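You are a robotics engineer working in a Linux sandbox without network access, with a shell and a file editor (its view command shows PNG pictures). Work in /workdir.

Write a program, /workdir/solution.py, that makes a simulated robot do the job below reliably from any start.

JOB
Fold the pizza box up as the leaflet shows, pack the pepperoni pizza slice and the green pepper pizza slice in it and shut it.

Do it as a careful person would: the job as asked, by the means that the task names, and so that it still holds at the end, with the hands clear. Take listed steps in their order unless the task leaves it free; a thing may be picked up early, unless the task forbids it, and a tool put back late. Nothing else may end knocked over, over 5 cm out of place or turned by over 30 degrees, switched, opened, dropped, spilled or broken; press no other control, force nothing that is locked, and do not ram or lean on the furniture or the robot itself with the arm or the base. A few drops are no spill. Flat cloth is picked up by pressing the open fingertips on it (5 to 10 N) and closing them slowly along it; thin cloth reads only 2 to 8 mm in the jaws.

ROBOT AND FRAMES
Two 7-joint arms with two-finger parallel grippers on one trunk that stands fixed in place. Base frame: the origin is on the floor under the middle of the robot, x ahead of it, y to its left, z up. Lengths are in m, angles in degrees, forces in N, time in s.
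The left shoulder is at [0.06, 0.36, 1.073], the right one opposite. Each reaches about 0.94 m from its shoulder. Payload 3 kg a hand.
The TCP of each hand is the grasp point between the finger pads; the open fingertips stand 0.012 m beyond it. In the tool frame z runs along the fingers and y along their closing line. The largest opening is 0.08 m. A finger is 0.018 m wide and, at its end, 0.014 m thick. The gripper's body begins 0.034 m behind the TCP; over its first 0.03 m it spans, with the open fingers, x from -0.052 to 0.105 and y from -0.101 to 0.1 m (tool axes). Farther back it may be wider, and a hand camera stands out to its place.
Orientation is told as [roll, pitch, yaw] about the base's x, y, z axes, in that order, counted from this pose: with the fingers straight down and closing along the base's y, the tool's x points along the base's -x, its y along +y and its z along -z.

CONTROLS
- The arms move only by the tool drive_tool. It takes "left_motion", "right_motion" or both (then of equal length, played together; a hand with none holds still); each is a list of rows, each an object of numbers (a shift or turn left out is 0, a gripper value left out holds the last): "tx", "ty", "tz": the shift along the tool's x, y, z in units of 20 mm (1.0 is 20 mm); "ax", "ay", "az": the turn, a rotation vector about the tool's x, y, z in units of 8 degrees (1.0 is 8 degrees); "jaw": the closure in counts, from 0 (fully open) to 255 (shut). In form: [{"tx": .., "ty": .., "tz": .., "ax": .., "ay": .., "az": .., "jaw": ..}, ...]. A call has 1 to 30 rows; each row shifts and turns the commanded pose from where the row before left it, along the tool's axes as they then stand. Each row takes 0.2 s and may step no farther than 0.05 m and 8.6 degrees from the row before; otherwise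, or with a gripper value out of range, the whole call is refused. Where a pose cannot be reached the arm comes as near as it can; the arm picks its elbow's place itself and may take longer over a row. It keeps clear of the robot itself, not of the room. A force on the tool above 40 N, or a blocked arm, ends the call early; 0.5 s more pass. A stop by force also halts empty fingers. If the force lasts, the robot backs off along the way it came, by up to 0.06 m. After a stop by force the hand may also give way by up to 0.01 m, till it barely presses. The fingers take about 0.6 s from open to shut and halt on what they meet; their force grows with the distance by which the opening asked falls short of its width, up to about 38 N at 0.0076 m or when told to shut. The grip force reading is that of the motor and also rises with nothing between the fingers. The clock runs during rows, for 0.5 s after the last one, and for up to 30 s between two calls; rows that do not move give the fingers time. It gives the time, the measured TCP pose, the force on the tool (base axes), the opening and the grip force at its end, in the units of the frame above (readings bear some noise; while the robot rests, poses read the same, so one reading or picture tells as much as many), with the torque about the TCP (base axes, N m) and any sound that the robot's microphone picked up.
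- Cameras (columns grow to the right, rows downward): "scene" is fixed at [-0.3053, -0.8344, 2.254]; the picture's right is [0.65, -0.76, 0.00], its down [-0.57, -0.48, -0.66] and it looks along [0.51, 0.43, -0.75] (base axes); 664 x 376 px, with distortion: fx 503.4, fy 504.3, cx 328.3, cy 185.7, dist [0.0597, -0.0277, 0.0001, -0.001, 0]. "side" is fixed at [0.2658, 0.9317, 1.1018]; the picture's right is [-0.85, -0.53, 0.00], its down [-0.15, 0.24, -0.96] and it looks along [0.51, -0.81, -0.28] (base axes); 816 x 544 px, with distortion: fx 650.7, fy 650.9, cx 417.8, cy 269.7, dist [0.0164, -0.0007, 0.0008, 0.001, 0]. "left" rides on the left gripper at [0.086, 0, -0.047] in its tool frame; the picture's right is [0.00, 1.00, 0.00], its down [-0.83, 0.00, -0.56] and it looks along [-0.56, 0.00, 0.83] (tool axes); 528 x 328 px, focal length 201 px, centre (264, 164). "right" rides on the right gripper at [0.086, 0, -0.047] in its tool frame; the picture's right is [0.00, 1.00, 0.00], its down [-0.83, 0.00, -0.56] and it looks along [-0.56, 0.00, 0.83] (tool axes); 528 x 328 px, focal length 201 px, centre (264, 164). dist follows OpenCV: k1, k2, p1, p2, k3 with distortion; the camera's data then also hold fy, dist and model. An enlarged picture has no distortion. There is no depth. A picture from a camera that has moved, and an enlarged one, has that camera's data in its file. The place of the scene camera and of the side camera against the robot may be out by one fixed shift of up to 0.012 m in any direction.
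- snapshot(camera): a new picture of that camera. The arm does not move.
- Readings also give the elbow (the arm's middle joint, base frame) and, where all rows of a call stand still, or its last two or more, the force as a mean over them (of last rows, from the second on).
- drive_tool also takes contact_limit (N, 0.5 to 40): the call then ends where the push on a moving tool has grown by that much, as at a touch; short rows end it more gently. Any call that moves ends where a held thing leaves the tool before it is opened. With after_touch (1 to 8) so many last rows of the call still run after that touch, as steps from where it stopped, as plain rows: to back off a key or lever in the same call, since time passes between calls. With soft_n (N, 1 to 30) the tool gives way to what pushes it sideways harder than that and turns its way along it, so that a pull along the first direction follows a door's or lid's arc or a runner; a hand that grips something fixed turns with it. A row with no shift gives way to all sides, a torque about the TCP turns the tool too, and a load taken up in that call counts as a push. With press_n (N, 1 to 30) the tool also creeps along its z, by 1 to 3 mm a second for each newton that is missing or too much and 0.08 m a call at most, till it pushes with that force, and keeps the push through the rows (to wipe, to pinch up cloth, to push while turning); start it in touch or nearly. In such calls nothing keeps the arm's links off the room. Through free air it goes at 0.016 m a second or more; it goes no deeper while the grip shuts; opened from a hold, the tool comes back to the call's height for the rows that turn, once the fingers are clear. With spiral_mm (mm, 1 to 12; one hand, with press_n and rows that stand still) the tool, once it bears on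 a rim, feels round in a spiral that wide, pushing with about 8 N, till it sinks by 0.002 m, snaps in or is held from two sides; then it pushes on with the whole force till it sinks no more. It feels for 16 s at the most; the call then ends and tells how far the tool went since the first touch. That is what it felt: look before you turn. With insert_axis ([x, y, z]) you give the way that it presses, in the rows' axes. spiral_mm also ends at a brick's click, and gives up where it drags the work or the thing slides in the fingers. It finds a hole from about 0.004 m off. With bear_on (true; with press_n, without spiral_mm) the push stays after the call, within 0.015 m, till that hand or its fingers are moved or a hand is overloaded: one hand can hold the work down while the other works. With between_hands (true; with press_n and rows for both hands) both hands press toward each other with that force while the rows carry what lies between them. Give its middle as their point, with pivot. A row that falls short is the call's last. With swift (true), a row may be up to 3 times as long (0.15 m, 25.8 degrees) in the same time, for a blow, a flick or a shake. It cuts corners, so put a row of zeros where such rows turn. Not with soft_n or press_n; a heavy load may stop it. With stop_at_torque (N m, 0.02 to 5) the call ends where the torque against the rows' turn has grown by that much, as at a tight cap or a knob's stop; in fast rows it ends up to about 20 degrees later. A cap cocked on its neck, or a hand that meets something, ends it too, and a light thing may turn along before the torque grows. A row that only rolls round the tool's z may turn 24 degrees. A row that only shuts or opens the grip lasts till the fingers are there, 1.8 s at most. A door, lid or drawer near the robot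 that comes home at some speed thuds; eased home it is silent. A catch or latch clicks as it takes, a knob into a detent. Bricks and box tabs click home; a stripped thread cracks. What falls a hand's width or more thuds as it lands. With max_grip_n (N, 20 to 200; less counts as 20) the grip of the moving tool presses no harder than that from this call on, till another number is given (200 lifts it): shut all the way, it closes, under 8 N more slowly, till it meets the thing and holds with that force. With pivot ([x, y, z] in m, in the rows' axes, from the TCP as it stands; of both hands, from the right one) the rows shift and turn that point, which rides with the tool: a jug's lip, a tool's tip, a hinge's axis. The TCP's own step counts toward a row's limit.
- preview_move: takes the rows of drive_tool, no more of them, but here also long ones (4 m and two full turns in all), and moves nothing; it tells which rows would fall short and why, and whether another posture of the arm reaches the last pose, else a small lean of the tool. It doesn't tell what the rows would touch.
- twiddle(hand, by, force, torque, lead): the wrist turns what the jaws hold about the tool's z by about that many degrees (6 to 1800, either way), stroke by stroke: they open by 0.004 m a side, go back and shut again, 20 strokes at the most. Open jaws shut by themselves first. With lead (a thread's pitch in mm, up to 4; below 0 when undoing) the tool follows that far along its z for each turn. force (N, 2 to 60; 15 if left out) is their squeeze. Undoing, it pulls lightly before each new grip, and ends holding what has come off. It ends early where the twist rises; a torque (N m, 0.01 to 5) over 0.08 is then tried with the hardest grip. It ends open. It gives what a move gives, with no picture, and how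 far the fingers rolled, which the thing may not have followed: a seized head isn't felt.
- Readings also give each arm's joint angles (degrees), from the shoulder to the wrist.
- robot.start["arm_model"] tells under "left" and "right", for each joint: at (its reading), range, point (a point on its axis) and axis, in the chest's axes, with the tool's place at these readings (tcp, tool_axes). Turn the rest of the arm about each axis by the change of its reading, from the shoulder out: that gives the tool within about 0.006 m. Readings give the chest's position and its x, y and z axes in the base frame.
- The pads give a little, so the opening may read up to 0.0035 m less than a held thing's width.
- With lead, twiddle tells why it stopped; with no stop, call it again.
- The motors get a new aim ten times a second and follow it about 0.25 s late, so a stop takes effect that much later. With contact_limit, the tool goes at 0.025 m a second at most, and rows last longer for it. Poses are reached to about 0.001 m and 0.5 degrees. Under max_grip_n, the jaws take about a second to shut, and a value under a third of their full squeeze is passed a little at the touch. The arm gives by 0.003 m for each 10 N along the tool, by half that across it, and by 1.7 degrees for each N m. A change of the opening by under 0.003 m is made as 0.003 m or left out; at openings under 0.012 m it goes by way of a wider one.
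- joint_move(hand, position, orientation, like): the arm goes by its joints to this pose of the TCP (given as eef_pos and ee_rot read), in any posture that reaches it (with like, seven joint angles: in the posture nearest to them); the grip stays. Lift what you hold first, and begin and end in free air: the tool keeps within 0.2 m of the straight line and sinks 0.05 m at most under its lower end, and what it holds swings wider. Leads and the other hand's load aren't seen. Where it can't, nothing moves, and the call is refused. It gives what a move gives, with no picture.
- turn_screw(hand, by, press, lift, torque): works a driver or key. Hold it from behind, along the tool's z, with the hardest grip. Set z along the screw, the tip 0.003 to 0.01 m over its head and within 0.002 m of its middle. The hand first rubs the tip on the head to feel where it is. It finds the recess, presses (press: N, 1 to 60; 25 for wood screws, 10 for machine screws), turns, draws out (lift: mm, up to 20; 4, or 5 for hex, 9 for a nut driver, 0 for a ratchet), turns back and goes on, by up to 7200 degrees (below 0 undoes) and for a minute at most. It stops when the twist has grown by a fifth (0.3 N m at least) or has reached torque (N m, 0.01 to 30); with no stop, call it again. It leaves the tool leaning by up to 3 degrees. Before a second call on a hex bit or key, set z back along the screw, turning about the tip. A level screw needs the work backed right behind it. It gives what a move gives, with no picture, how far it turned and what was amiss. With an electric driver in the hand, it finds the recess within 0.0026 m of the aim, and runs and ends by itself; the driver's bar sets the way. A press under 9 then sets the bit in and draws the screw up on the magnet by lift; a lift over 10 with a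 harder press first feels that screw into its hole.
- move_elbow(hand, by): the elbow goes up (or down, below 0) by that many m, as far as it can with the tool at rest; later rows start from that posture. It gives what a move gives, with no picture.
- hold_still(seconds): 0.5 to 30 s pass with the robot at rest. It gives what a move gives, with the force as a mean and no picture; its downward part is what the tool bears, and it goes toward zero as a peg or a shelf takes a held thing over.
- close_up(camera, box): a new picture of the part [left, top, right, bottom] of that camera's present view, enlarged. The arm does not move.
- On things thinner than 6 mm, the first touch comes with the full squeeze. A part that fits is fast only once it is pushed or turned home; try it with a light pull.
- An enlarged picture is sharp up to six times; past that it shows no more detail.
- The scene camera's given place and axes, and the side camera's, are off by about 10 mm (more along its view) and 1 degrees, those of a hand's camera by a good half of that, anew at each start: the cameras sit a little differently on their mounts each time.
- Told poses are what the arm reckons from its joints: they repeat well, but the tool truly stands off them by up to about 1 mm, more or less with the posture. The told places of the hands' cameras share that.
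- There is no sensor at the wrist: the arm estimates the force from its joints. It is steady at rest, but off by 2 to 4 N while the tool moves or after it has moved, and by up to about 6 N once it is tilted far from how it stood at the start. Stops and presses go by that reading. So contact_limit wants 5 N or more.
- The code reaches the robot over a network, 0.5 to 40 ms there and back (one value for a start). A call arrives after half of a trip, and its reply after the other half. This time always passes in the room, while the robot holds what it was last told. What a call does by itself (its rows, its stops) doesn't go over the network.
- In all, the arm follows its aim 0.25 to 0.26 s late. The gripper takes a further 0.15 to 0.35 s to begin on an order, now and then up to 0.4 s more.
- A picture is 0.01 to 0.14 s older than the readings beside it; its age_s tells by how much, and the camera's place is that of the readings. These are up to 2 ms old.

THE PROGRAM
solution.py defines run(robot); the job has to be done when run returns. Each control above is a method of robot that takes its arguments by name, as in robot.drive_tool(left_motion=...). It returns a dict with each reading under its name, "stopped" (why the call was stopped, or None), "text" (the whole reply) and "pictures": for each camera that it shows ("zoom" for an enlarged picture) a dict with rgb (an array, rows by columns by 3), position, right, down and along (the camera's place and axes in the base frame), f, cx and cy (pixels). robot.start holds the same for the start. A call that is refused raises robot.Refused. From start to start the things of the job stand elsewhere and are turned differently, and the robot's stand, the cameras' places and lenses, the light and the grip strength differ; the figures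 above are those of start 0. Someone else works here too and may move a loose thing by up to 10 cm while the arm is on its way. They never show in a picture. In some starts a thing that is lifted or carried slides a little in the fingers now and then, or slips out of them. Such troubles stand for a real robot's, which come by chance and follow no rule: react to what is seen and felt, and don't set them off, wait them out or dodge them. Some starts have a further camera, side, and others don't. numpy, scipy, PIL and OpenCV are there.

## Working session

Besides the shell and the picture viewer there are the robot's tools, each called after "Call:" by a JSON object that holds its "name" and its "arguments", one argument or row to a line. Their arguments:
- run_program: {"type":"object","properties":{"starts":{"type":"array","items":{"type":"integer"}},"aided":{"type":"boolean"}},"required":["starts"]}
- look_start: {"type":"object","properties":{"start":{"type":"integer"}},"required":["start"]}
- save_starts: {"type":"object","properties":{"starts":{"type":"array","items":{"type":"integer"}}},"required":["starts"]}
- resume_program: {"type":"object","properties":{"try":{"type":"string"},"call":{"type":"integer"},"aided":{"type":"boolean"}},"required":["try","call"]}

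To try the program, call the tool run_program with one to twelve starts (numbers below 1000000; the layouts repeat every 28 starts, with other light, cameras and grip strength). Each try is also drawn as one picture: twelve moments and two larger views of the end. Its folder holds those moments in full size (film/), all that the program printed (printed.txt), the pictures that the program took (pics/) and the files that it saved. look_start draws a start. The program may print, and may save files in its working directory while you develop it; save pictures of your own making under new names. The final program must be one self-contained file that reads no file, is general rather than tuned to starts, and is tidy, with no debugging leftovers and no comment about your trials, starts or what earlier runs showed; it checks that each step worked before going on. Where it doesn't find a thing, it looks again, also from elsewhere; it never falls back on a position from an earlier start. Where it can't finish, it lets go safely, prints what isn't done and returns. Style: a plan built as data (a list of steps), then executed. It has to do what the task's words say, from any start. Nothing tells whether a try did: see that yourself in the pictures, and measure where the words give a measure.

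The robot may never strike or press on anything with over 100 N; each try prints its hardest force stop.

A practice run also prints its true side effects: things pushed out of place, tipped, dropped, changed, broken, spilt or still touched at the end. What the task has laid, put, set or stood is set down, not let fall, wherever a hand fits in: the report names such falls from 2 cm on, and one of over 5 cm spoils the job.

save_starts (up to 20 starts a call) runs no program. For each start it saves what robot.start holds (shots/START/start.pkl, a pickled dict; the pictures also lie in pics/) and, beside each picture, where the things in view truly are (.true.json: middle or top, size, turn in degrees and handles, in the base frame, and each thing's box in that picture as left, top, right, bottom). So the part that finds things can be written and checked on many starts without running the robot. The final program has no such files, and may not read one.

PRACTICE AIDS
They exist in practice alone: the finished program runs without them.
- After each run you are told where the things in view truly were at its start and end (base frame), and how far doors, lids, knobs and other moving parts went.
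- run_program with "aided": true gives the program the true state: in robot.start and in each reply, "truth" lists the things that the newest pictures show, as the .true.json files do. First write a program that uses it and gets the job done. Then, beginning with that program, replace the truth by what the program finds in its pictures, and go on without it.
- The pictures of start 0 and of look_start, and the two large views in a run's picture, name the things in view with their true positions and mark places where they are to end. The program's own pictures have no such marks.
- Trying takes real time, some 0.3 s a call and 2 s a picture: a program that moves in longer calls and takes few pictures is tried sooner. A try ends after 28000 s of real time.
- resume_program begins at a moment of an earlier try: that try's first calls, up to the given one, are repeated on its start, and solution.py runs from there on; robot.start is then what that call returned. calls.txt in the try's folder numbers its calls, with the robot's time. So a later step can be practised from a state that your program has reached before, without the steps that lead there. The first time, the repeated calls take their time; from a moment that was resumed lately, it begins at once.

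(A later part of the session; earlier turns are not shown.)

Call:
{"name": "run_program", "arguments": {
  "starts": [1020,1021,1022,1023,1024,1025,1026,1027,1028,1029,1030,1031]
}}

```text
start 1020: the program ran to its end; ended at 1091 s after 514 calls; force stops 0; side effects: none; picture: runs/121_start1020/film.png
truly, at the start (base frame, m): pizza box middle [0.723, 0.166, 0.741], turned -1.0 degrees; pepperoni pizza slice middle [0.71, -0.19, 0.761], turned 144.0 degrees; pizza box inside top [0.723, 0.168, 0.743], turned -1.0 degrees; green pepper pizza slice middle [0.609, -0.314, 0.761], turned 139.0 degrees; pizza box left back ear middle [0.609, 0.288, 0.741], turned to 0.0 degrees (shut 90.0, open 0.0); pizza box left side middle [0.607, 0.168, 0.741], turned to 0.0 degrees (shut 90.0, open 0.0); pizza box left lid wing middle [0.621, 0.407, 0.741], turned to 0.0 degrees (shut 90.0, open 0.0); pizza box back wall middle [0.725, 0.287, 0.741], turned to -0.0 degrees (shut 90.0, open 0.0); serving board middle [0.659, -0.252, 0.746], turned 141.0 degrees; pizza box left front ear middle [0.605, 0.046, 0.741], turned to -0.0 degrees (shut 90.0, open 0.0); pizza box lid middle [0.727, 0.402, 0.741], turned to 0.0 degrees (shut 90.0, open 0.0); pizza box front wall middle [0.721, 0.045, 0.741], turned to -0.0 degrees (shut 90.0, open 0.0); pizza box inner wall middle [0.72, -0.009, 0.741], turned to 0.0 degrees (shut 90.0, open 0.0); pizza box wall top middle [0.72, 0.018, 0.741], turned to -0.0 degrees (shut 90.0, open 0.0); pizza box right back ear middle [0.84, 0.284, 0.741], turned to 0.0 degrees (shut 90.0, open 0.0); pizza box right side middle [0.838, 0.164, 0.741], turned to 0.0 degrees (shut 90.0, open 0.0)
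truly, at the end (base frame, m): pizza box middle [0.628, 0.09, 0.741], turned 85.0 degrees; pepperoni pizza slice middle [0.66, 0.084, 0.752], turned 175.0 degrees; pizza box inside top [0.627, 0.09, 0.743], turned 85.0 degrees; green pepper pizza slice middle [0.582, 0.092, 0.752], turned 175.0 degrees
truly, parts that move: pizza box left back ear turns from 90 (shut) to 0 (open) degrees: 0 at the start, -9.4 to 144.5 on the way, 89.5 at the end; pizza box left side turns from 90 (shut) to 0 (open) degrees: 0 at the start, 0 to 139.1 on the way, 89.5 at the end; pizza box left lid wing turns from 90 (shut) to 0 (open) degrees: 0 at the start, 0 to 99.2 on the way, 87.7 at the end; pizza box back wall turns from 90 (shut) to 0 (open) degrees: -0 at the start, -0.2 to 90.5 on the way, 89.1 at the end; pizza box left front ear turns from 90 (shut) to 0 (open) degrees: -0 at the start, -9.4 to 145.9 on the way, 89.6 at the end; pizza box lid turns from 90 (shut) to 0 (open) degrees: 0 at the start, -1.7 to 88.7 on the way, 88.7 at the end; pizza box front wall turns from 90 (shut) to 0 (open) degrees: -0 at the start, -0 to 90.8 on the way, 89.4 at the end; pizza box inner wall turns from 90 (shut) to 0 (open) degrees: 0 at the start, 0 to 110 on the way, 92.9 at the end
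The box is folded, packed and shut.

start 1021: the program ran to its end; ended at 1062 s after 511 calls; force stops 0; side effects: none; picture: runs/121_start1021/film.png
truly, at the start (base frame, m): pizza box middle [0.649, 0.226, 0.741], turned 24.0 degrees; pepperoni pizza slice middle [0.865, -0.125, 0.761], turned 123.0 degrees; pizza box inside top [0.649, 0.228, 0.743], turned 24.0 degrees; green pepper pizza slice middle [0.726, -0.205, 0.761], turned 118.0 degrees; pizza box back wall middle [0.6, 0.336, 0.741], turned to -0.0 degrees (shut 90.0, open 0.0); pizza box right side middle [0.755, 0.273, 0.741], turned to 0.0 degrees (shut 90.0, open 0.0); pizza box right back ear middle [0.706, 0.383, 0.741], turned to 0.0 degrees (shut 90.0, open 0.0); pizza box left side middle [0.544, 0.179, 0.741], turned to 0.0 degrees (shut 90.0, open 0.0); pizza box left back ear middle [0.495, 0.289, 0.741], turned to 0.0 degrees (shut 90.0, open 0.0); pizza box front wall middle [0.698, 0.116, 0.741], turned to -0.0 degrees (shut 90.0, open 0.0); pizza box lid middle [0.553, 0.442, 0.741], turned to 0.0 degrees (shut 90.0, open 0.0); pizza box right lid wing middle [0.649, 0.488, 0.741], turned to 0.0 degrees (shut 90.0, open 0.0); pizza box wall top middle [0.709, 0.091, 0.741], turned to -0.0 degrees (shut 90.0, open 0.0); pizza box right front ear middle [0.805, 0.161, 0.741], turned to -0.0 degrees (shut 90.0, open 0.0); pizza box left lid wing middle [0.455, 0.402, 0.741], turned to 0.0 degrees (shut 90.0, open 0.0); pizza box left front ear middle [0.593, 0.067, 0.741], turned to -0.0 degrees (shut 90.0, open 0.0)
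truly, at the end (base frame, m): pizza box middle [0.631, 0.088, 0.741], turned 86.0 degrees; pepperoni pizza slice middle [0.664, 0.083, 0.752], turned 176.0 degrees; pizza box inside top [0.63, 0.088, 0.743], turned 86.0 degrees; green pepper pizza slice middle [0.587, 0.087, 0.752], turned 176.0 degrees
truly, parts that move: pizza box back wall turns from 90 (shut) to 0 (open) degrees: -0 at the start, -0.3 to 90.5 on the way, 87.8 at the end; pizza box right side turns from 90 (shut) to 0 (open) degrees: 0 at the start, 0 to 140.1 on the way, 89.5 at the end; pizza box right back ear turns from 90 (shut) to 0 (open) degrees: 0 at the start, -11.5 to 142.6 on the way, 89.4 at the end; pizza box left side turns from 90 (shut) to 0 (open) degrees: 0 at the start, 0 to 139.7 on the way, 89.5 at the end; pizza box left back ear turns from 90 (shut) to 0 (open) degrees: 0 at the start, -10.7 to 143.7 on the way, 89.4 at the end; pizza box front wall turns from 90 (shut) to 0 (open) degrees: -0 at the start, -0.1 to 89.8 on the way, 89.5 at the end; pizza box lid turns from 90 (shut) to 0 (open) degrees: 0 at the start, -1.5 to 89.7 on the way, 89.7 at the end; pizza box right lid wing turns from 90 (shut) to 0 (open) degrees: 0 at the start, -0.3 to 99.1 on the way, 87.7 at the end
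The box is folded, packed and shut.

start 1022: the program ran to its end; ended at 1087 s after 524 calls; force stops 0; side effects: none; picture: runs/121_start1022/film.png
truly, at the start (base frame, m): pizza box middle [0.616, 0.098, 0.741], turned 18.0 degrees; pepperoni pizza slice middle [0.901, -0.168, 0.761], turned 141.0 degrees; pizza box inside top [0.615, 0.1, 0.743], turned 18.0 degrees; green pepper pizza slice middle [0.793, -0.286, 0.761], turned 136.0 degrees; pizza box back wall middle [0.58, 0.214, 0.741], turned to -0.0 degrees (shut 90.0, open 0.0); pizza box right back ear middle [0.69, 0.248, 0.741], turned to 0.0 degrees (shut 90.0, open 0.0); pizza box lid middle [0.545, 0.324, 0.741], turned to 0.0 degrees (shut 90.0, open 0.0); pizza box right lid wing middle [0.645, 0.359, 0.741], turned to 0.0 degrees (shut 90.0, open 0.0); pizza box left back ear middle [0.47, 0.178, 0.741], turned to 0.0 degrees (shut 90.0, open 0.0); pizza box left lid wing middle [0.443, 0.295, 0.741], turned to 0.0 degrees (shut 90.0, open 0.0); pizza box right side middle [0.726, 0.133, 0.741], turned to 0.0 degrees (shut 90.0, open 0.0); pizza box left side middle [0.506, 0.064, 0.741], turned to 0.0 degrees (shut 90.0, open 0.0); pizza box lid flap middle [0.511, 0.43, 0.741], turned to 0.0 degrees (shut 90.0, open 0.0); pizza box front wall middle [0.652, -0.017, 0.741], turned to -0.0 degrees (shut 90.0, open 0.0); pizza box right front ear middle [0.763, 0.016, 0.741], turned to -0.0 degrees (shut 90.0, open 0.0); pizza box wall top middle [0.661, -0.043, 0.741], turned to -0.0 degrees (shut 90.0, open 0.0)
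truly, at the end (base frame, m): pizza box middle [0.635, 0.088, 0.741], turned 86.0 degrees; pepperoni pizza slice middle [0.666, 0.083, 0.752], turned 176.0 degrees; pizza box inside top [0.633, 0.088, 0.743], turned 86.0 degrees; green pepper pizza slice middle [0.589, 0.088, 0.752], turned 177.0 degrees
truly, parts that move: pizza box back wall turns from 90 (shut) to 0 (open) degrees: -0 at the start, -0.3 to 90.5 on the way, 87.4 at the end; pizza box right back ear turns from 90 (shut) to 0 (open) degrees: 0 at the start, -9.5 to 144.6 on the way, 89.4 at the end; pizza box lid turns from 90 (shut) to 0 (open) degrees: 0 at the start, -1.4 to 90.2 on the way, 90.2 at the end; pizza box right lid wing turns from 90 (shut) to 0 (open) degrees: 0 at the start, 0 to 99.1 on the way, 87.6 at the end; pizza box left back ear turns from 90 (shut) to 0 (open) degrees: 0 at the start, -10.5 to 141.2 on the way, 89.4 at the end; pizza box left lid wing turns from 90 (shut) to 0 (open) degrees: 0 at the start, 0 to 99.3 on the way, 87.6 at the end; pizza box right side turns from 90 (shut) to 0 (open) degrees: 0 at the start, 0 to 139.1 on the way, 89.2 at the end; pizza box left side turns from 90 (shut) to 0 (open) degrees: 0 at the start, 0 to 139.6 on the way, 89.3 at the end
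The box is folded, packed and shut.

start 1023: the program ran to its end; ended at 1061 s after 505 calls; force stops 0; side effects: none; picture: runs/121_start1023/film.png
truly, at the start (base frame, m): pizza box middle [0.615, 0.069, 0.741], turned -13.0 degrees; pepperoni pizza slice middle [0.801, -0.428, 0.761], turned 32.0 degrees; pizza box inside top [0.616, 0.071, 0.743], turned -13.0 degrees; green pepper pizza slice middle [0.723, -0.288, 0.761], turned 27.0 degrees; pizza box left front ear middle [0.476, -0.024, 0.741], turned to -0.0 degrees (shut 90.0, open 0.0); pizza box left side middle [0.503, 0.095, 0.741], turned to 0.0 degrees (shut 90.0, open 0.0); pizza box left back ear middle [0.53, 0.212, 0.741], turned to 0.0 degrees (shut 90.0, open 0.0); pizza box front wall middle [0.589, -0.048, 0.741], turned to -0.0 degrees (shut 90.0, open 0.0); pizza box wall top middle [0.582, -0.075, 0.741], turned to -0.0 degrees (shut 90.0, open 0.0); pizza box inner wall middle [0.576, -0.101, 0.741], turned to 0.0 degrees (shut 90.0, open 0.0); pizza box back wall middle [0.642, 0.187, 0.741], turned to -0.0 degrees (shut 90.0, open 0.0)
truly, at the end (base frame, m): pizza box middle [0.63, 0.089, 0.741], turned 86.0 degrees; pepperoni pizza slice middle [0.662, 0.085, 0.752], turned -4.0 degrees; pizza box inside top [0.628, 0.089, 0.743], turned 86.0 degrees; green pepper pizza slice middle [0.585, 0.09, 0.752], turned -4.0 degrees
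truly, parts that move: pizza box left front ear turns from 90 (shut) to 0 (open) degrees: -0 at the start, -7.9 to 146.4 on the way, 89.6 at the end; pizza box left side turns from 90 (shut) to 0 (open) degrees: 0 at the start, 0 to 138.3 on the way, 89.4 at the end; pizza box left back ear turns from 90 (shut) to 0 (open) degrees: 0 at the start, -7.9 to 143.5 on the way, 89.5 at the end; pizza box front wall turns from 90 (shut) to 0 (open) degrees: -0 at the start, -0 to 90.8 on the way, 89.5 at the end; pizza box wall top turns from 90 (shut) to 0 (open) degrees: -0 at the start, -0 to 97.5 on the way, 81.8 at the end; pizza box inner wall turns from 90 (shut) to 0 (open) degrees: 0 at the start, 0 to 105.4 on the way, 97.2 at the end; pizza box back wall turns from 90 (shut) to 0 (open) degrees: -0 at the start, -0.3 to 90.5 on the way, 88.4 at the end; pizza box left lid wing turns from 90 (shut) to 0 (open) degrees: 0 at the start, -0.2 to 99.2 on the way, 87.6 at the end
The box is folded, packed and shut.

start 1024: the program ran to its end; ended at 1095 s after 518 calls; force stops 0; side effects: none; picture: runs/121_start1024/film.png
truly, at the start (base frame, m): pizza box middle [0.57, 0.302, 0.741], turned -8.0 degrees; pepperoni pizza slice middle [0.789, -0.085, 0.761], turned 75.0 degrees; pizza box inside top [0.571, 0.303, 0.743], turned -8.0 degrees; green pepper pizza slice middle [0.637, -0.034, 0.761], turned 70.0 degrees; serving board middle [0.713, -0.059, 0.746], turned 72.0 degrees; pizza box left side middle [0.456, 0.317, 0.741], turned to 0.0 degrees (shut 90.0, open 0.0); pizza box left front ear middle [0.439, 0.196, 0.741], turned to -0.0 degrees (shut 90.0, open 0.0); pizza box front wall middle [0.554, 0.182, 0.741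], turned to -0.0 degrees (shut 90.0, open 0.0); pizza box wall top middle [0.55, 0.155, 0.741], turned to -0.0 degrees (shut 90.0, open 0.0); pizza box left back ear middle [0.473, 0.436, 0.741], turned to 0.0 degrees (shut 90.0, open 0.0); pizza box inner wall middle [0.546, 0.128, 0.741], turned to 0.0 degrees (shut 90.0, open 0.0); pizza box back wall middle [0.587, 0.421, 0.741], turned to -0.0 degrees (shut 90.0, open 0.0); pizza box right side middle [0.685, 0.286, 0.741], turned to 0.0 degrees (shut 90.0, open 0.0); pizza box right front ear middle [0.668, 0.164, 0.741], turned to -0.0 degrees (shut 90.0, open 0.0); pizza box right back ear middle [0.701, 0.405, 0.741], turned to 0.0 degrees (shut 90.0, open 0.0); pizza box left lid wing middle [0.498, 0.553, 0.741], turned to 0.0 degrees (shut 90.0, open 0.0)
truly, at the end (base frame, m): pizza box middle [0.543, 0.208, 0.741], turned 88.0 degrees; pepperoni pizza slice middle [0.576, 0.204, 0.752], turned 178.0 degrees; pizza box inside top [0.541, 0.208, 0.743], turned 88.0 degrees; green pepper pizza slice middle [0.496, 0.205, 0.752], turned 178.0 degrees; pizza box right back ear middle [0.452, 0.276, 0.766], turned to 89.4 degrees (shut 90.0, open 0.0); pizza box right lid wing middle [0.543, 0.296, 0.775], turned to 87.6 degrees (shut 90.0, open 0.0); pizza box right side middle [0.546, 0.3, 0.766], turned to 89.5 degrees (shut 90.0, open 0.0); pizza box back wall middle [0.445, 0.212, 0.766], turned to 87.2 degrees (shut 90.0, open 0.0); pizza box lid middle [0.536, 0.209, 0.794], turned to 90.3 degrees (shut 90.0, open 0.0)
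truly, parts that move: pizza box left side turns from 90 (shut) to 0 (open) degrees: 0 at the start, 0 to 138.9 on the way, 89.3 at the end; pizza box left front ear turns from 90 (shut) to 0 (open) degrees: -0 at the start, -9.2 to 145.1 on the way, 89.6 at the end; pizza box front wall turns from 90 (shut) to 0 (open) degrees: -0 at the start, -0.1 to 90.6 on the way, 89.5 at the end; pizza box wall top turns from 90 (shut) to 0 (open) degrees: -0 at the start, -0 to 90.7 on the way, 79.9 at the end; pizza box left back ear turns from 90 (shut) to 0 (open) degrees: 0 at the start, -9.2 to 145.3 on the way, 89.4 at the end; pizza box inner wall turns from 90 (shut) to 0 (open) degrees: 0 at the start, 0 to 119.5 on the way, 99.1 at the end; pizza box back wall turns from 90 (shut) to 0 (open) degrees: -0 at the start, -0.2 to 90.6 on the way, 87.2 at the end; pizza box right side turns from 90 (shut) to 0 (open) degrees: 0 at the start, 0 to 140.2 on the way, 89.5 at the end
The box is folded, packed and shut.

start 1025: the program ran to its end; ended at 1090 s after 532 calls; force stops 0; side effects: none; picture: runs/121_start1025/film.png
truly, at the start (base frame, m): pizza box middle [0.635, 0.232, 0.741], turned 22.0 degrees; pepperoni pizza slice middle [0.685, -0.181, 0.761], turned -30.0 degrees; pizza box inside top [0.634, 0.233, 0.743], turned 22.0 degrees; green pepper pizza slice middle [0.773, -0.047, 0.761], turned -35.0 degrees; pizza box back wall middle [0.59, 0.344, 0.741], turned to -0.0 degrees (shut 90.0, open 0.0); pizza box left back ear middle [0.483, 0.301, 0.741], turned to 0.0 degrees (shut 90.0, open 0.0); pizza box right back ear middle [0.698, 0.386, 0.741], turned to 0.0 degrees (shut 90.0, open 0.0); pizza box lid middle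 [0.547, 0.451, 0.741], turned to 0.0 degrees (shut 90.0, open 0.0); pizza box left side middle [0.527, 0.189, 0.741], turned to 0.0 degrees (shut 90.0, open 0.0); pizza box left lid wing middle [0.448, 0.415, 0.741], turned to 0.0 degrees (shut 90.0, open 0.0); pizza box right side middle [0.742, 0.275, 0.741], turned to 0.0 degrees (shut 90.0, open 0.0); pizza box right lid wing middle [0.644, 0.493, 0.741], turned to 0.0 degrees (shut 90.0, open 0.0); pizza box front wall middle [0.68, 0.12, 0.741], turned to -0.0 degrees (shut 90.0, open 0.0); pizza box lid flap middle [0.506, 0.554, 0.741], turned to 0.0 degrees (shut 90.0, open 0.0); pizza box left front ear middle [0.573, 0.075, 0.741], turned to -0.0 degrees (shut 90.0, open 0.0); pizza box wall top middle [0.69, 0.094, 0.741], turned to -0.0 degrees (shut 90.0, open 0.0)
truly, at the end (base frame, m): pizza box middle [0.623, 0.102, 0.741], turned 85.0 degrees; pepperoni pizza slice middle [0.578, 0.104, 0.752], turned -5.0 degrees; pizza box inside top [0.622, 0.102, 0.743], turned 85.0 degrees; green pepper pizza slice middle [0.655, 0.097, 0.752], turned -5.0 degrees
truly, parts that move: pizza box back wall turns from 90 (shut) to 0 (open) degrees: -0 at the start, -0.2 to 90.5 on the way, 88.7 at the end; pizza box left back ear turns from 90 (shut) to 0 (open) degrees: 0 at the start, -11.4 to 142.4 on the way, 89.5 at the end; pizza box right back ear turns from 90 (shut) to 0 (open) degrees: 0 at the start, -3.3 to 142.5 on the way, 89.5 at the end; pizza box lid turns from 90 (shut) to 0 (open) degrees: 0 at the start, -1.7 to 89.3 on the way, 89.3 at the end; pizza box left side turns from 90 (shut) to 0 (open) degrees: 0 at the start, 0 to 140 on the way, 89.5 at the end; pizza box left lid wing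 turns from 90 (shut) to 0 (open) degrees: 0 at the start, 0 to 99.2 on the way, 87.7 at the end; pizza box right side turns from 90 (shut) to 0 (open) degrees: 0 at the start, 0 to 136.1 on the way, 89.3 at the end; pizza box right lid wing turns from 90 (shut) to 0 (open) degrees: 0 at the start, -0.2 to 99.3 on the way, 87.6 at the end
The box is folded, packed and shut.

start 1026: the program ran to its end; ended at 1057 s after 494 calls; force stops 0; side effects: none; picture: runs/121_start1026/film.png
truly, at the start (base frame, m): pizza box middle [0.653, 0.084, 0.741], turned -8.0 degrees; pepperoni pizza slice middle [0.705, -0.428, 0.761], turned 20.0 degrees; pizza box inside top [0.653, 0.085, 0.743], turned -8.0 degrees; green pepper pizza slice middle [0.658, -0.275, 0.761], turned 15.0 degrees; pizza box left side middle [0.538, 0.1, 0.741], turned to 0.0 degrees (shut 90.0, open 0.0); pizza box left front ear middle [0.521, -0.021, 0.741], turned to -0.0 degrees (shut 90.0, open 0.0); pizza box left back ear middle [0.556, 0.219, 0.741], turned to 0.0 degrees (shut 90.0, open 0.0); serving board middle [0.681, -0.351, 0.746], turned 17.0 degrees; pizza box front wall middle [0.635, -0.036, 0.741], turned to -0.0 degrees (shut 90.0, open 0.0); pizza box wall top middle [0.631, -0.063, 0.741], turned to -0.0 degrees (shut 90.0, open 0.0); pizza box inner wall middle [0.628, -0.09, 0.741], turned to 0.0 degrees (shut 90.0, open 0.0); pizza box back wall middle [0.67, 0.203, 0.741], turned to -0.0 degrees (shut 90.0, open 0.0); pizza box left lid wing middle [0.583, 0.336, 0.741], turned to 0.0 degrees (shut 90.0, open 0.0); pizza box right side middle [0.767, 0.067, 0.741], turned to 0.0 degrees (shut 90.0, open 0.0); pizza box right front ear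 middle [0.75, -0.054, 0.741], turned to -0.0 degrees (shut 90.0, open 0.0); pizza box lid middle [0.687, 0.317, 0.741], turned to 0.0 degrees (shut 90.0, open 0.0)
truly, at the end (base frame, m): pizza box middle [0.655, 0.058, 0.741], turned 86.0 degrees; pepperoni pizza slice middle [0.688, 0.053, 0.752], turned -4.0 degrees; pizza box inside top [0.653, 0.058, 0.743], turned 86.0 degrees; green pepper pizza slice middle [0.609, 0.058, 0.752], turned -4.0 degrees
truly, parts that move: pizza box left side turns from 90 (shut) to 0 (open) degrees: 0 at the start, 0 to 138.3 on the way, 89.4 at the end; pizza box left front ear turns from 90 (shut) to 0 (open) degrees: -0 at the start, -7.8 to 146.4 on the way, 89.6 at the end; pizza box left back ear turns from 90 (shut) to 0 (open) degrees: 0 at the start, -7.8 to 144.8 on the way, 89.4 at the end; pizza box front wall turns from 90 (shut) to 0 (open) degrees: -0 at the start, -0.1 to 90.7 on the way, 89.5 at the end; pizza box wall top turns from 90 (shut) to 0 (open) degrees: -0 at the start, -0 to 81.6 on the way, 79.3 at the end; pizza box inner wall turns from 90 (shut) to 0 (open) degrees: 0 at the start, 0 to 121.1 on the way, 99.7 at the end; pizza box back wall turns from 90 (shut) to 0 (open) degrees: -0 at the start, -0.2 to 90.6 on the way, 87.2 at the end; pizza box left lid wing turns from 90 (shut) to 0 (open) degrees: 0 at the start, 0 to 99.2 on the way, 87.6 at the end
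The box is folded, packed and shut.

start 1027: the program ran to its end; ended at 1165 s after 557 calls; force stops 0; side effects: none; picture: runs/121_start1027/film.png
truly, at the start (base frame, m): pizza box middle [0.687, 0.23, 0.741], turned -5.0 degrees; pepperoni pizza slice middle [0.906, -0.234, 0.761], turned 62.0 degrees; pizza box inside top [0.687, 0.232, 0.743], turned -5.0 degrees; green pepper pizza slice middle [0.77, -0.151, 0.761], turned 57.0 degrees; pizza box left back ear middle [0.583, 0.36, 0.741], turned to 0.0 degrees (shut 90.0, open 0.0); pizza box left side middle [0.572, 0.241, 0.741], turned to 0.0 degrees (shut 90.0, open 0.0); pizza box back wall middle [0.698, 0.351, 0.741], turned to -0.0 degrees (shut 90.0, open 0.0); pizza box left lid wing middle [0.603, 0.478, 0.741], turned to 0.0 degrees (shut 90.0, open 0.0); pizza box left front ear middle [0.561, 0.119, 0.741], turned to -0.0 degrees (shut 90.0, open 0.0); pizza box lid middle [0.708, 0.466, 0.741], turned to 0.0 degrees (shut 90.0, open 0.0); pizza box front wall middle [0.677, 0.11, 0.741], turned to -0.0 degrees (shut 90.0, open 0.0); pizza box right back ear middle [0.813, 0.34, 0.741], turned to 0.0 degrees (shut 90.0, open 0.0); pizza box right side middle [0.802, 0.22, 0.741], turned to 0.0 degrees (shut 90.0, open 0.0); pizza box wall top middle [0.674, 0.083, 0.741], turned to -0.0 degrees (shut 90.0, open 0.0); pizza box inner wall middle [0.672, 0.056, 0.741], turned to 0.0 degrees (shut 90.0, open 0.0); pizza box right lid wing middle [0.814, 0.46, 0.741], turned to 0.0 degrees (shut 90.0, open 0.0)
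truly, at the end (base frame, m): pizza box middle [0.65, 0.069, 0.741], turned 83.0 degrees; pepperoni pizza slice middle [0.682, 0.061, 0.752], turned 174.0 degrees; pizza box inside top [0.648, 0.069, 0.743], turned 83.0 degrees; green pepper pizza slice middle [0.604, 0.072, 0.752], turned 174.0 degrees
truly, parts that move: pizza box left back ear turns from 90 (shut) to 0 (open) degrees: 0 at the start, -9.1 to 143.6 on the way, 89.5 at the end; pizza box left side turns from 90 (shut) to 0 (open) degrees: 0 at the start, 0 to 138.9 on the way, 89.5 at the end; pizza box back wall turns from 90 (shut) to 0 (open) degrees: -0 at the start, -0.4 to 90.5 on the way, 88.3 at the end; pizza box left lid wing turns from 90 (shut) to 0 (open) degrees: 0 at the start, 0 to 98.8 on the way, 87.7 at the end; pizza box left front ear turns from 90 (shut) to 0 (open) degrees: -0 at the start, -9.1 to 145.9 on the way, 89.6 at the end; pizza box lid turns from 90 (shut) to 0 (open) degrees: 0 at the start, -2 to 89.7 on the way, 89.7 at the end; pizza box front wall turns from 90 (shut) to 0 (open) degrees: -0 at the start, -0 to 90.7 on the way, 89.5 at the end; pizza box right back ear turns from 90 (shut) to 0 (open) degrees: 0 at the start, -14.7 to 142.2 on the way, 89.5 at the end
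The box is folded, packed and shut.

start 1028: the program ran to its end; ended at 389 s after 198 calls; force stops 0; side effects: none; picture: runs/121_start1028/film.png
truly, at the start (base frame, m): pizza box middle [0.64, 0.282, 0.741], turned 9.0 degrees; pepperoni pizza slice middle [0.783, -0.066, 0.761], turned -168.0 degrees; pizza box inside top [0.639, 0.284, 0.743], turned 9.0 degrees; green pepper pizza slice middle [0.809, -0.224, 0.761], turned -173.0 degrees; pizza box left back ear middle [0.506, 0.382, 0.741], turned to 0.0 degrees (shut 90.0, open 0.0); pizza box left side middle [0.525, 0.263, 0.741], turned to 0.0 degrees (shut 90.0, open 0.0); serving board middle [0.796, -0.145, 0.746], turned -171.0 degrees; pizza box left lid wing middle [0.497, 0.501, 0.741], turned to 0.0 degrees (shut 90.0, open 0.0); pizza box left front ear middle [0.545, 0.143, 0.741], turned to -0.0 degrees (shut 90.0, open 0.0); pizza box inner wall middle [0.668, 0.109, 0.741], turned to 0.0 degrees (shut 90.0, open 0.0); pizza box back wall middle [0.62, 0.401, 0.741], turned to -0.0 degrees (shut 90.0, open 0.0); pizza box wall top middle [0.663, 0.136, 0.741], turned to -0.0 degrees (shut 90.0, open 0.0); pizza box lid middle [0.601, 0.515, 0.741], turned to 0.0 degrees (shut 90.0, open 0.0); pizza box front wall middle [0.659, 0.163, 0.741], turned to -0.0 degrees (shut 90.0, open 0.0)
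truly, at the end (base frame, m): pizza box middle [0.631, 0.283, 0.742], turned 9.0 degrees; pepperoni pizza slice middle [0.783, -0.066, 0.761], turned -168.0 degrees; pizza box inside top [0.631, 0.285, 0.743], turned 9.0 degrees; green pepper pizza slice middle [0.809, -0.224, 0.761], turned -173.0 degrees; pizza box left lid wing middle [0.488, 0.502, 0.742], turned to 0.0 degrees (shut 90.0, open 0.0); pizza box left back ear middle [0.518, 0.386, 0.765], turned to -0.5 degrees (shut 90.0, open 0.0); pizza box lid middle [0.593, 0.516, 0.741], turned to 0.0 degrees (shut 90.0, open 0.0); pizza box lid flap middle [0.575, 0.626, 0.742], turned to 0.0 degrees (shut 90.0, open 0.0); pizza box back wall middle [0.612, 0.402, 0.742], turned to -0.0 degrees (shut 90.0, open 0.0); pizza box left side middle [0.538, 0.267, 0.765], turned to 82.6 degrees (shut 90.0, open 0.0)
truly, parts that move: pizza box left back ear turns from 90 (shut) to 0 (open) degrees: 0 at the start, -10.3 to 0.1 on the way, -0.5 at the end; pizza box left side turns from 90 (shut) to 0 (open) degrees: 0 at the start, 0 to 139.5 on the way, 82.6 at the end; pizza box left lid wing turns from 90 (shut) to 0 (open) degrees: 0 at the start, 0 to 0 on the way, 0 at the end; pizza box left front ear turns from 90 (shut) to 0 (open) degrees: -0 at the start, -10.3 to 0.1 on the way, -0.6 at the end; pizza box inner wall turns from 90 (shut) to 0 (open) degrees: 0 at the start, 0 to 0 on the way, -0 at the end; pizza box back wall turns from 90 (shut) to 0 (open) degrees: -0 at the start, -0 to 0.2 on the way, -0 at the end; pizza box wall top turns from 90 (shut) to 0 (open) degrees: -0 at the start, -0 to -0 on the way, -0 at the end; pizza box lid turns from 90 (shut) to 0 (open) degrees: 0 at the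 start, -0.2 to 0 on the way, 0 at the end
Could not fold in the back ears: a pose was out of reach.
Could not fold in the back ears: a pose was out of reach.
Could not fold in the back ears: a pose was out of reach.
Could not fold in the back ears: a pose was out of reach.
Not done: fold in the back ears; fold in the front ears; roll the front wall over the ears and lock it; raise the back wall and the lid; bend the lid's flap; bend the lid's right wing; bend the lid's left wing; pack one slice; pack the other slice; swing the lid over with its wings inside; shut the lid with its flap inside.

start 1029: the program ran to its end; ended at 1313 s after 661 calls; force stops 1, the hardest at 40 N; side effects: none; picture: runs/121_start1029/film.png
truly, at the start (base frame, m): pizza box middle [0.644, 0.249, 0.741], turned 3.0 degrees; pepperoni pizza slice middle [0.862, -0.058, 0.761], turned 175.0 degrees; pizza box inside top [0.644, 0.251, 0.743], turned 3.0 degrees; green pepper pizza slice middle [0.839, -0.216, 0.761], turned 170.0 degrees; pizza box left side middle [0.529, 0.242, 0.741], turned to 0.0 degrees (shut 90.0, open 0.0); pizza box left back ear middle [0.522, 0.363, 0.741], turned to 0.0 degrees (shut 90.0, open 0.0); pizza box left front ear middle [0.536, 0.12, 0.741], turned to -0.0 degrees (shut 90.0, open 0.0); pizza box back wall middle [0.638, 0.369, 0.741], turned to -0.0 degrees (shut 90.0, open 0.0); pizza box front wall middle [0.651, 0.128, 0.741], turned to -0.0 degrees (shut 90.0, open 0.0); pizza box wall top middle [0.652, 0.101, 0.741], turned to -0.0 degrees (shut 90.0, open 0.0); pizza box left lid wing middle [0.525, 0.482, 0.741], turned to 0.0 degrees (shut 90.0, open 0.0); pizza box inner wall middle [0.654, 0.074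, 0.741], turned to 0.0 degrees (shut 90.0, open 0.0); pizza box lid middle [0.631, 0.485, 0.741], turned to 0.0 degrees (shut 90.0, open 0.0); pizza box right side middle [0.76, 0.255, 0.741], turned to 0.0 degrees (shut 90.0, open 0.0); pizza box right back ear middle [0.753, 0.375, 0.741], turned to 0.0 degrees (shut 90.0, open 0.0); pizza box right front ear middle [0.766, 0.133, 0.741], turned to -0.0 degrees (shut 90.0, open 0.0)
truly, at the end (base frame, m): pizza box middle [0.635, 0.088, 0.741], turned 86.0 degrees; pepperoni pizza slice middle [0.666, 0.082, 0.752], turned 177.0 degrees; pizza box inside top [0.633, 0.088, 0.743], turned 86.0 degrees; green pepper pizza slice middle [0.59, 0.088, 0.752], turned 176.0 degrees
truly, parts that move: pizza box left side turns from 90 (shut) to 0 (open) degrees: 0 at the start, 0 to 141.7 on the way, 89.5 at the end; pizza box left back ear turns from 90 (shut) to 0 (open) degrees: 0 at the start, -14.9 to 142.6 on the way, 89.4 at the end; pizza box left front ear turns from 90 (shut) to 0 (open) degrees: -0 at the start, -14.9 to 146.9 on the way, 89.6 at the end; pizza box back wall turns from 90 (shut) to 0 (open) degrees: -0 at the start, -0.3 to 90.5 on the way, 87.2 at the end; pizza box front wall turns from 90 (shut) to 0 (open) degrees: -0 at the start, -0.1 to 90.7 on the way, 89.5 at the end; pizza box wall top turns from 90 (shut) to 0 (open) degrees: -0 at the start, -0 to 94.9 on the way, 80 at the end; pizza box left lid wing turns from 90 (shut) to 0 (open) degrees: 0 at the start, 0 to 99.3 on the way, 87.7 at the end; pizza box inner wall turns from 90 (shut) to 0 (open) degrees: 0 at the start, 0 to 116.6 on the way, 99.1 at the end
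Could not fold up the other side: stopped in row 1 (left hand): the force on the tool passed its limit at 40 N (the readings are from after the stop); the commanded pose is now the measured one.
The green pepper slice slipped from the jaws.
The green pepper slice slipped from the jaws.
The green pepper slice slipped from the jaws.
The box is folded, packed and shut.

start 1030: the program ran to its end; ended at 1105 s after 534 calls; force stops 0; side effects: none; picture: runs/121_start1030/film.png
truly, at the start (base frame, m): pizza box middle [0.682, 0.236, 0.741], turned 4.0 degrees; pepperoni pizza slice middle [0.621, -0.101, 0.761], turned -136.0 degrees; pizza box inside top [0.681, 0.237, 0.743], turned 4.0 degrees; green pepper pizza slice middle [0.727, -0.221, 0.761], turned -141.0 degrees; pizza box left back ear middle [0.559, 0.348, 0.741], turned to 0.0 degrees (shut 90.0, open 0.0); pizza box left lid wing middle [0.561, 0.468, 0.741], turned to 0.0 degrees (shut 90.0, open 0.0); pizza box left side middle [0.566, 0.228, 0.741], turned to 0.0 degrees (shut 90.0, open 0.0); pizza box back wall middle [0.674, 0.356, 0.741], turned to -0.0 degrees (shut 90.0, open 0.0); pizza box lid middle [0.667, 0.472, 0.741], turned to 0.0 degrees (shut 90.0, open 0.0); pizza box left front ear middle [0.574, 0.106, 0.741], turned to -0.0 degrees (shut 90.0, open 0.0); serving board middle [0.674, -0.161, 0.746], turned -139.0 degrees; pizza box lid flap middle [0.66, 0.582, 0.741], turned to 0.0 degrees (shut 90.0, open 0.0); pizza box right back ear middle [0.789, 0.363, 0.741], turned to 0.0 degrees (shut 90.0, open 0.0); pizza box right lid wing middle [0.772, 0.481, 0.741], turned to 0.0 degrees (shut 90.0, open 0.0); pizza box front wall middle [0.689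, 0.115, 0.741], turned to -0.0 degrees (shut 90.0, open 0.0); pizza box right side middle [0.797, 0.243, 0.741], turned to 0.0 degrees (shut 90.0, open 0.0)
truly, at the end (base frame, m): pizza box middle [0.573, 0.149, 0.741], turned 83.0 degrees; pepperoni pizza slice middle [0.528, 0.152, 0.752], turned -7.0 degrees; pizza box inside top [0.571, 0.149, 0.743], turned 83.0 degrees; green pepper pizza slice middle [0.605, 0.141, 0.752], turned 173.0 degrees; pizza box right back ear middle [0.489, 0.225, 0.766], turned to 89.5 degrees (shut 90.0, open 0.0)
truly, parts that move: pizza box left back ear turns from 90 (shut) to 0 (open) degrees: 0 at the start, -10.1 to 142.5 on the way, 89.5 at the end; pizza box left lid wing turns from 90 (shut) to 0 (open) degrees: 0 at the start, -0.2 to 99.1 on the way, 87.6 at the end; pizza box left side turns from 90 (shut) to 0 (open) degrees: 0 at the start, 0 to 139.4 on the way, 89.3 at the end; pizza box back wall turns from 90 (shut) to 0 (open) degrees: -0 at the start, -0.4 to 90.5 on the way, 88.6 at the end; pizza box lid turns from 90 (shut) to 0 (open) degrees: 0 at the start, -1.6 to 89.2 on the way, 89.2 at the end; pizza box left front ear turns from 90 (shut) to 0 (open) degrees: -0 at the start, -10.2 to 146.3 on the way, 89.6 at the end; pizza box lid flap turns from 90 (shut) to 0 (open) degrees: 0 at the start, 0 to 113.1 on the way, 90.2 at the end; pizza box right back ear turns from 90 (shut) to 0 (open) degrees: 0 at the start, -5.8 to 142.6 on the way, 89.5 at the end
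The box is folded, packed and shut.

start 1031: the program ran to its end; ended at 1119 s after 537 calls; force stops 0; side effects: none; picture: runs/121_start1031/film.png
truly, at the start (base frame, m): pizza box middle [0.7, 0.11, 0.741], turned -7.0 degrees; pepperoni pizza slice middle [0.913, -0.218, 0.761], turned 90.0 degrees; pizza box inside top [0.7, 0.112, 0.743], turned -7.0 degrees; green pepper pizza slice middle [0.753, -0.211, 0.761], turned 85.0 degrees; pizza box left back ear middle [0.601, 0.244, 0.741], turned to 0.0 degrees (shut 90.0, open 0.0); pizza box left side middle [0.585, 0.125, 0.741], turned to 0.0 degrees (shut 90.0, open 0.0); pizza box left lid wing middle [0.626, 0.361, 0.741], turned to 0.0 degrees (shut 90.0, open 0.0); pizza box left front ear middle [0.569, 0.004, 0.741], turned to -0.0 degrees (shut 90.0, open 0.0); pizza box back wall middle [0.716, 0.23, 0.741], turned to -0.0 degrees (shut 90.0, open 0.0); pizza box lid middle [0.731, 0.344, 0.741], turned to 0.0 degrees (shut 90.0, open 0.0); pizza box front wall middle [0.684, -0.01, 0.741], turned to -0.0 degrees (shut 90.0, open 0.0); pizza box wall top middle [0.681, -0.037, 0.741], turned to -0.0 degrees (shut 90.0, open 0.0); pizza box inner wall middle [0.677, -0.063, 0.741], turned to 0.0 degrees (shut 90.0, open 0.0); pizza box right back ear middle [0.83, 0.214, 0.741], turned to 0.0 degrees (shut 90.0, open 0.0); pizza box right side middle [0.815, 0.095, 0.741], turned to 0.0 degrees (shut 90.0, open 0.0); pizza box lid flap middle [0.745, 0.454, 0.741], turned to 0.0 degrees (shut 90.0, open 0.0)
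truly, at the end (base frame, m): pizza box middle [0.632, 0.088, 0.741], turned 86.0 degrees; pepperoni pizza slice middle [0.664, 0.084, 0.752], turned 176.0 degrees; pizza box inside top [0.63, 0.088, 0.743], turned 86.0 degrees; green pepper pizza slice middle [0.587, 0.088, 0.752], turned 176.0 degrees
truly, parts that move: pizza box left back ear turns from 90 (shut) to 0 (open) degrees: 0 at the start, -7 to 144.4 on the way, 89.4 at the end; pizza box left side turns from 90 (shut) to 0 (open) degrees: 0 at the start, 0 to 137.9 on the way, 89.1 at the end; pizza box left lid wing turns from 90 (shut) to 0 (open) degrees: 0 at the start, 0 to 99.2 on the way, 87.5 at the end; pizza box left front ear turns from 90 (shut) to 0 (open) degrees: -0 at the start, -7 to 147.4 on the way, 89.6 at the end; pizza box back wall turns from 90 (shut) to 0 (open) degrees: -0 at the start, -0.2 to 90.6 on the way, 88.2 at the end; pizza box lid turns from 90 (shut) to 0 (open) degrees: 0 at the start, -1.7 to 89.4 on the way, 89.4 at the end; pizza box front wall turns from 90 (shut) to 0 (open) degrees: -0 at the start, -0 to 90.7 on the way, 89.5 at the end; pizza box wall top turns from 90 (shut) to 0 (open) degrees: -0 at the start, -0 to 95.9 on the way, 80.6 at the end
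The box is folded, packed and shut.
```

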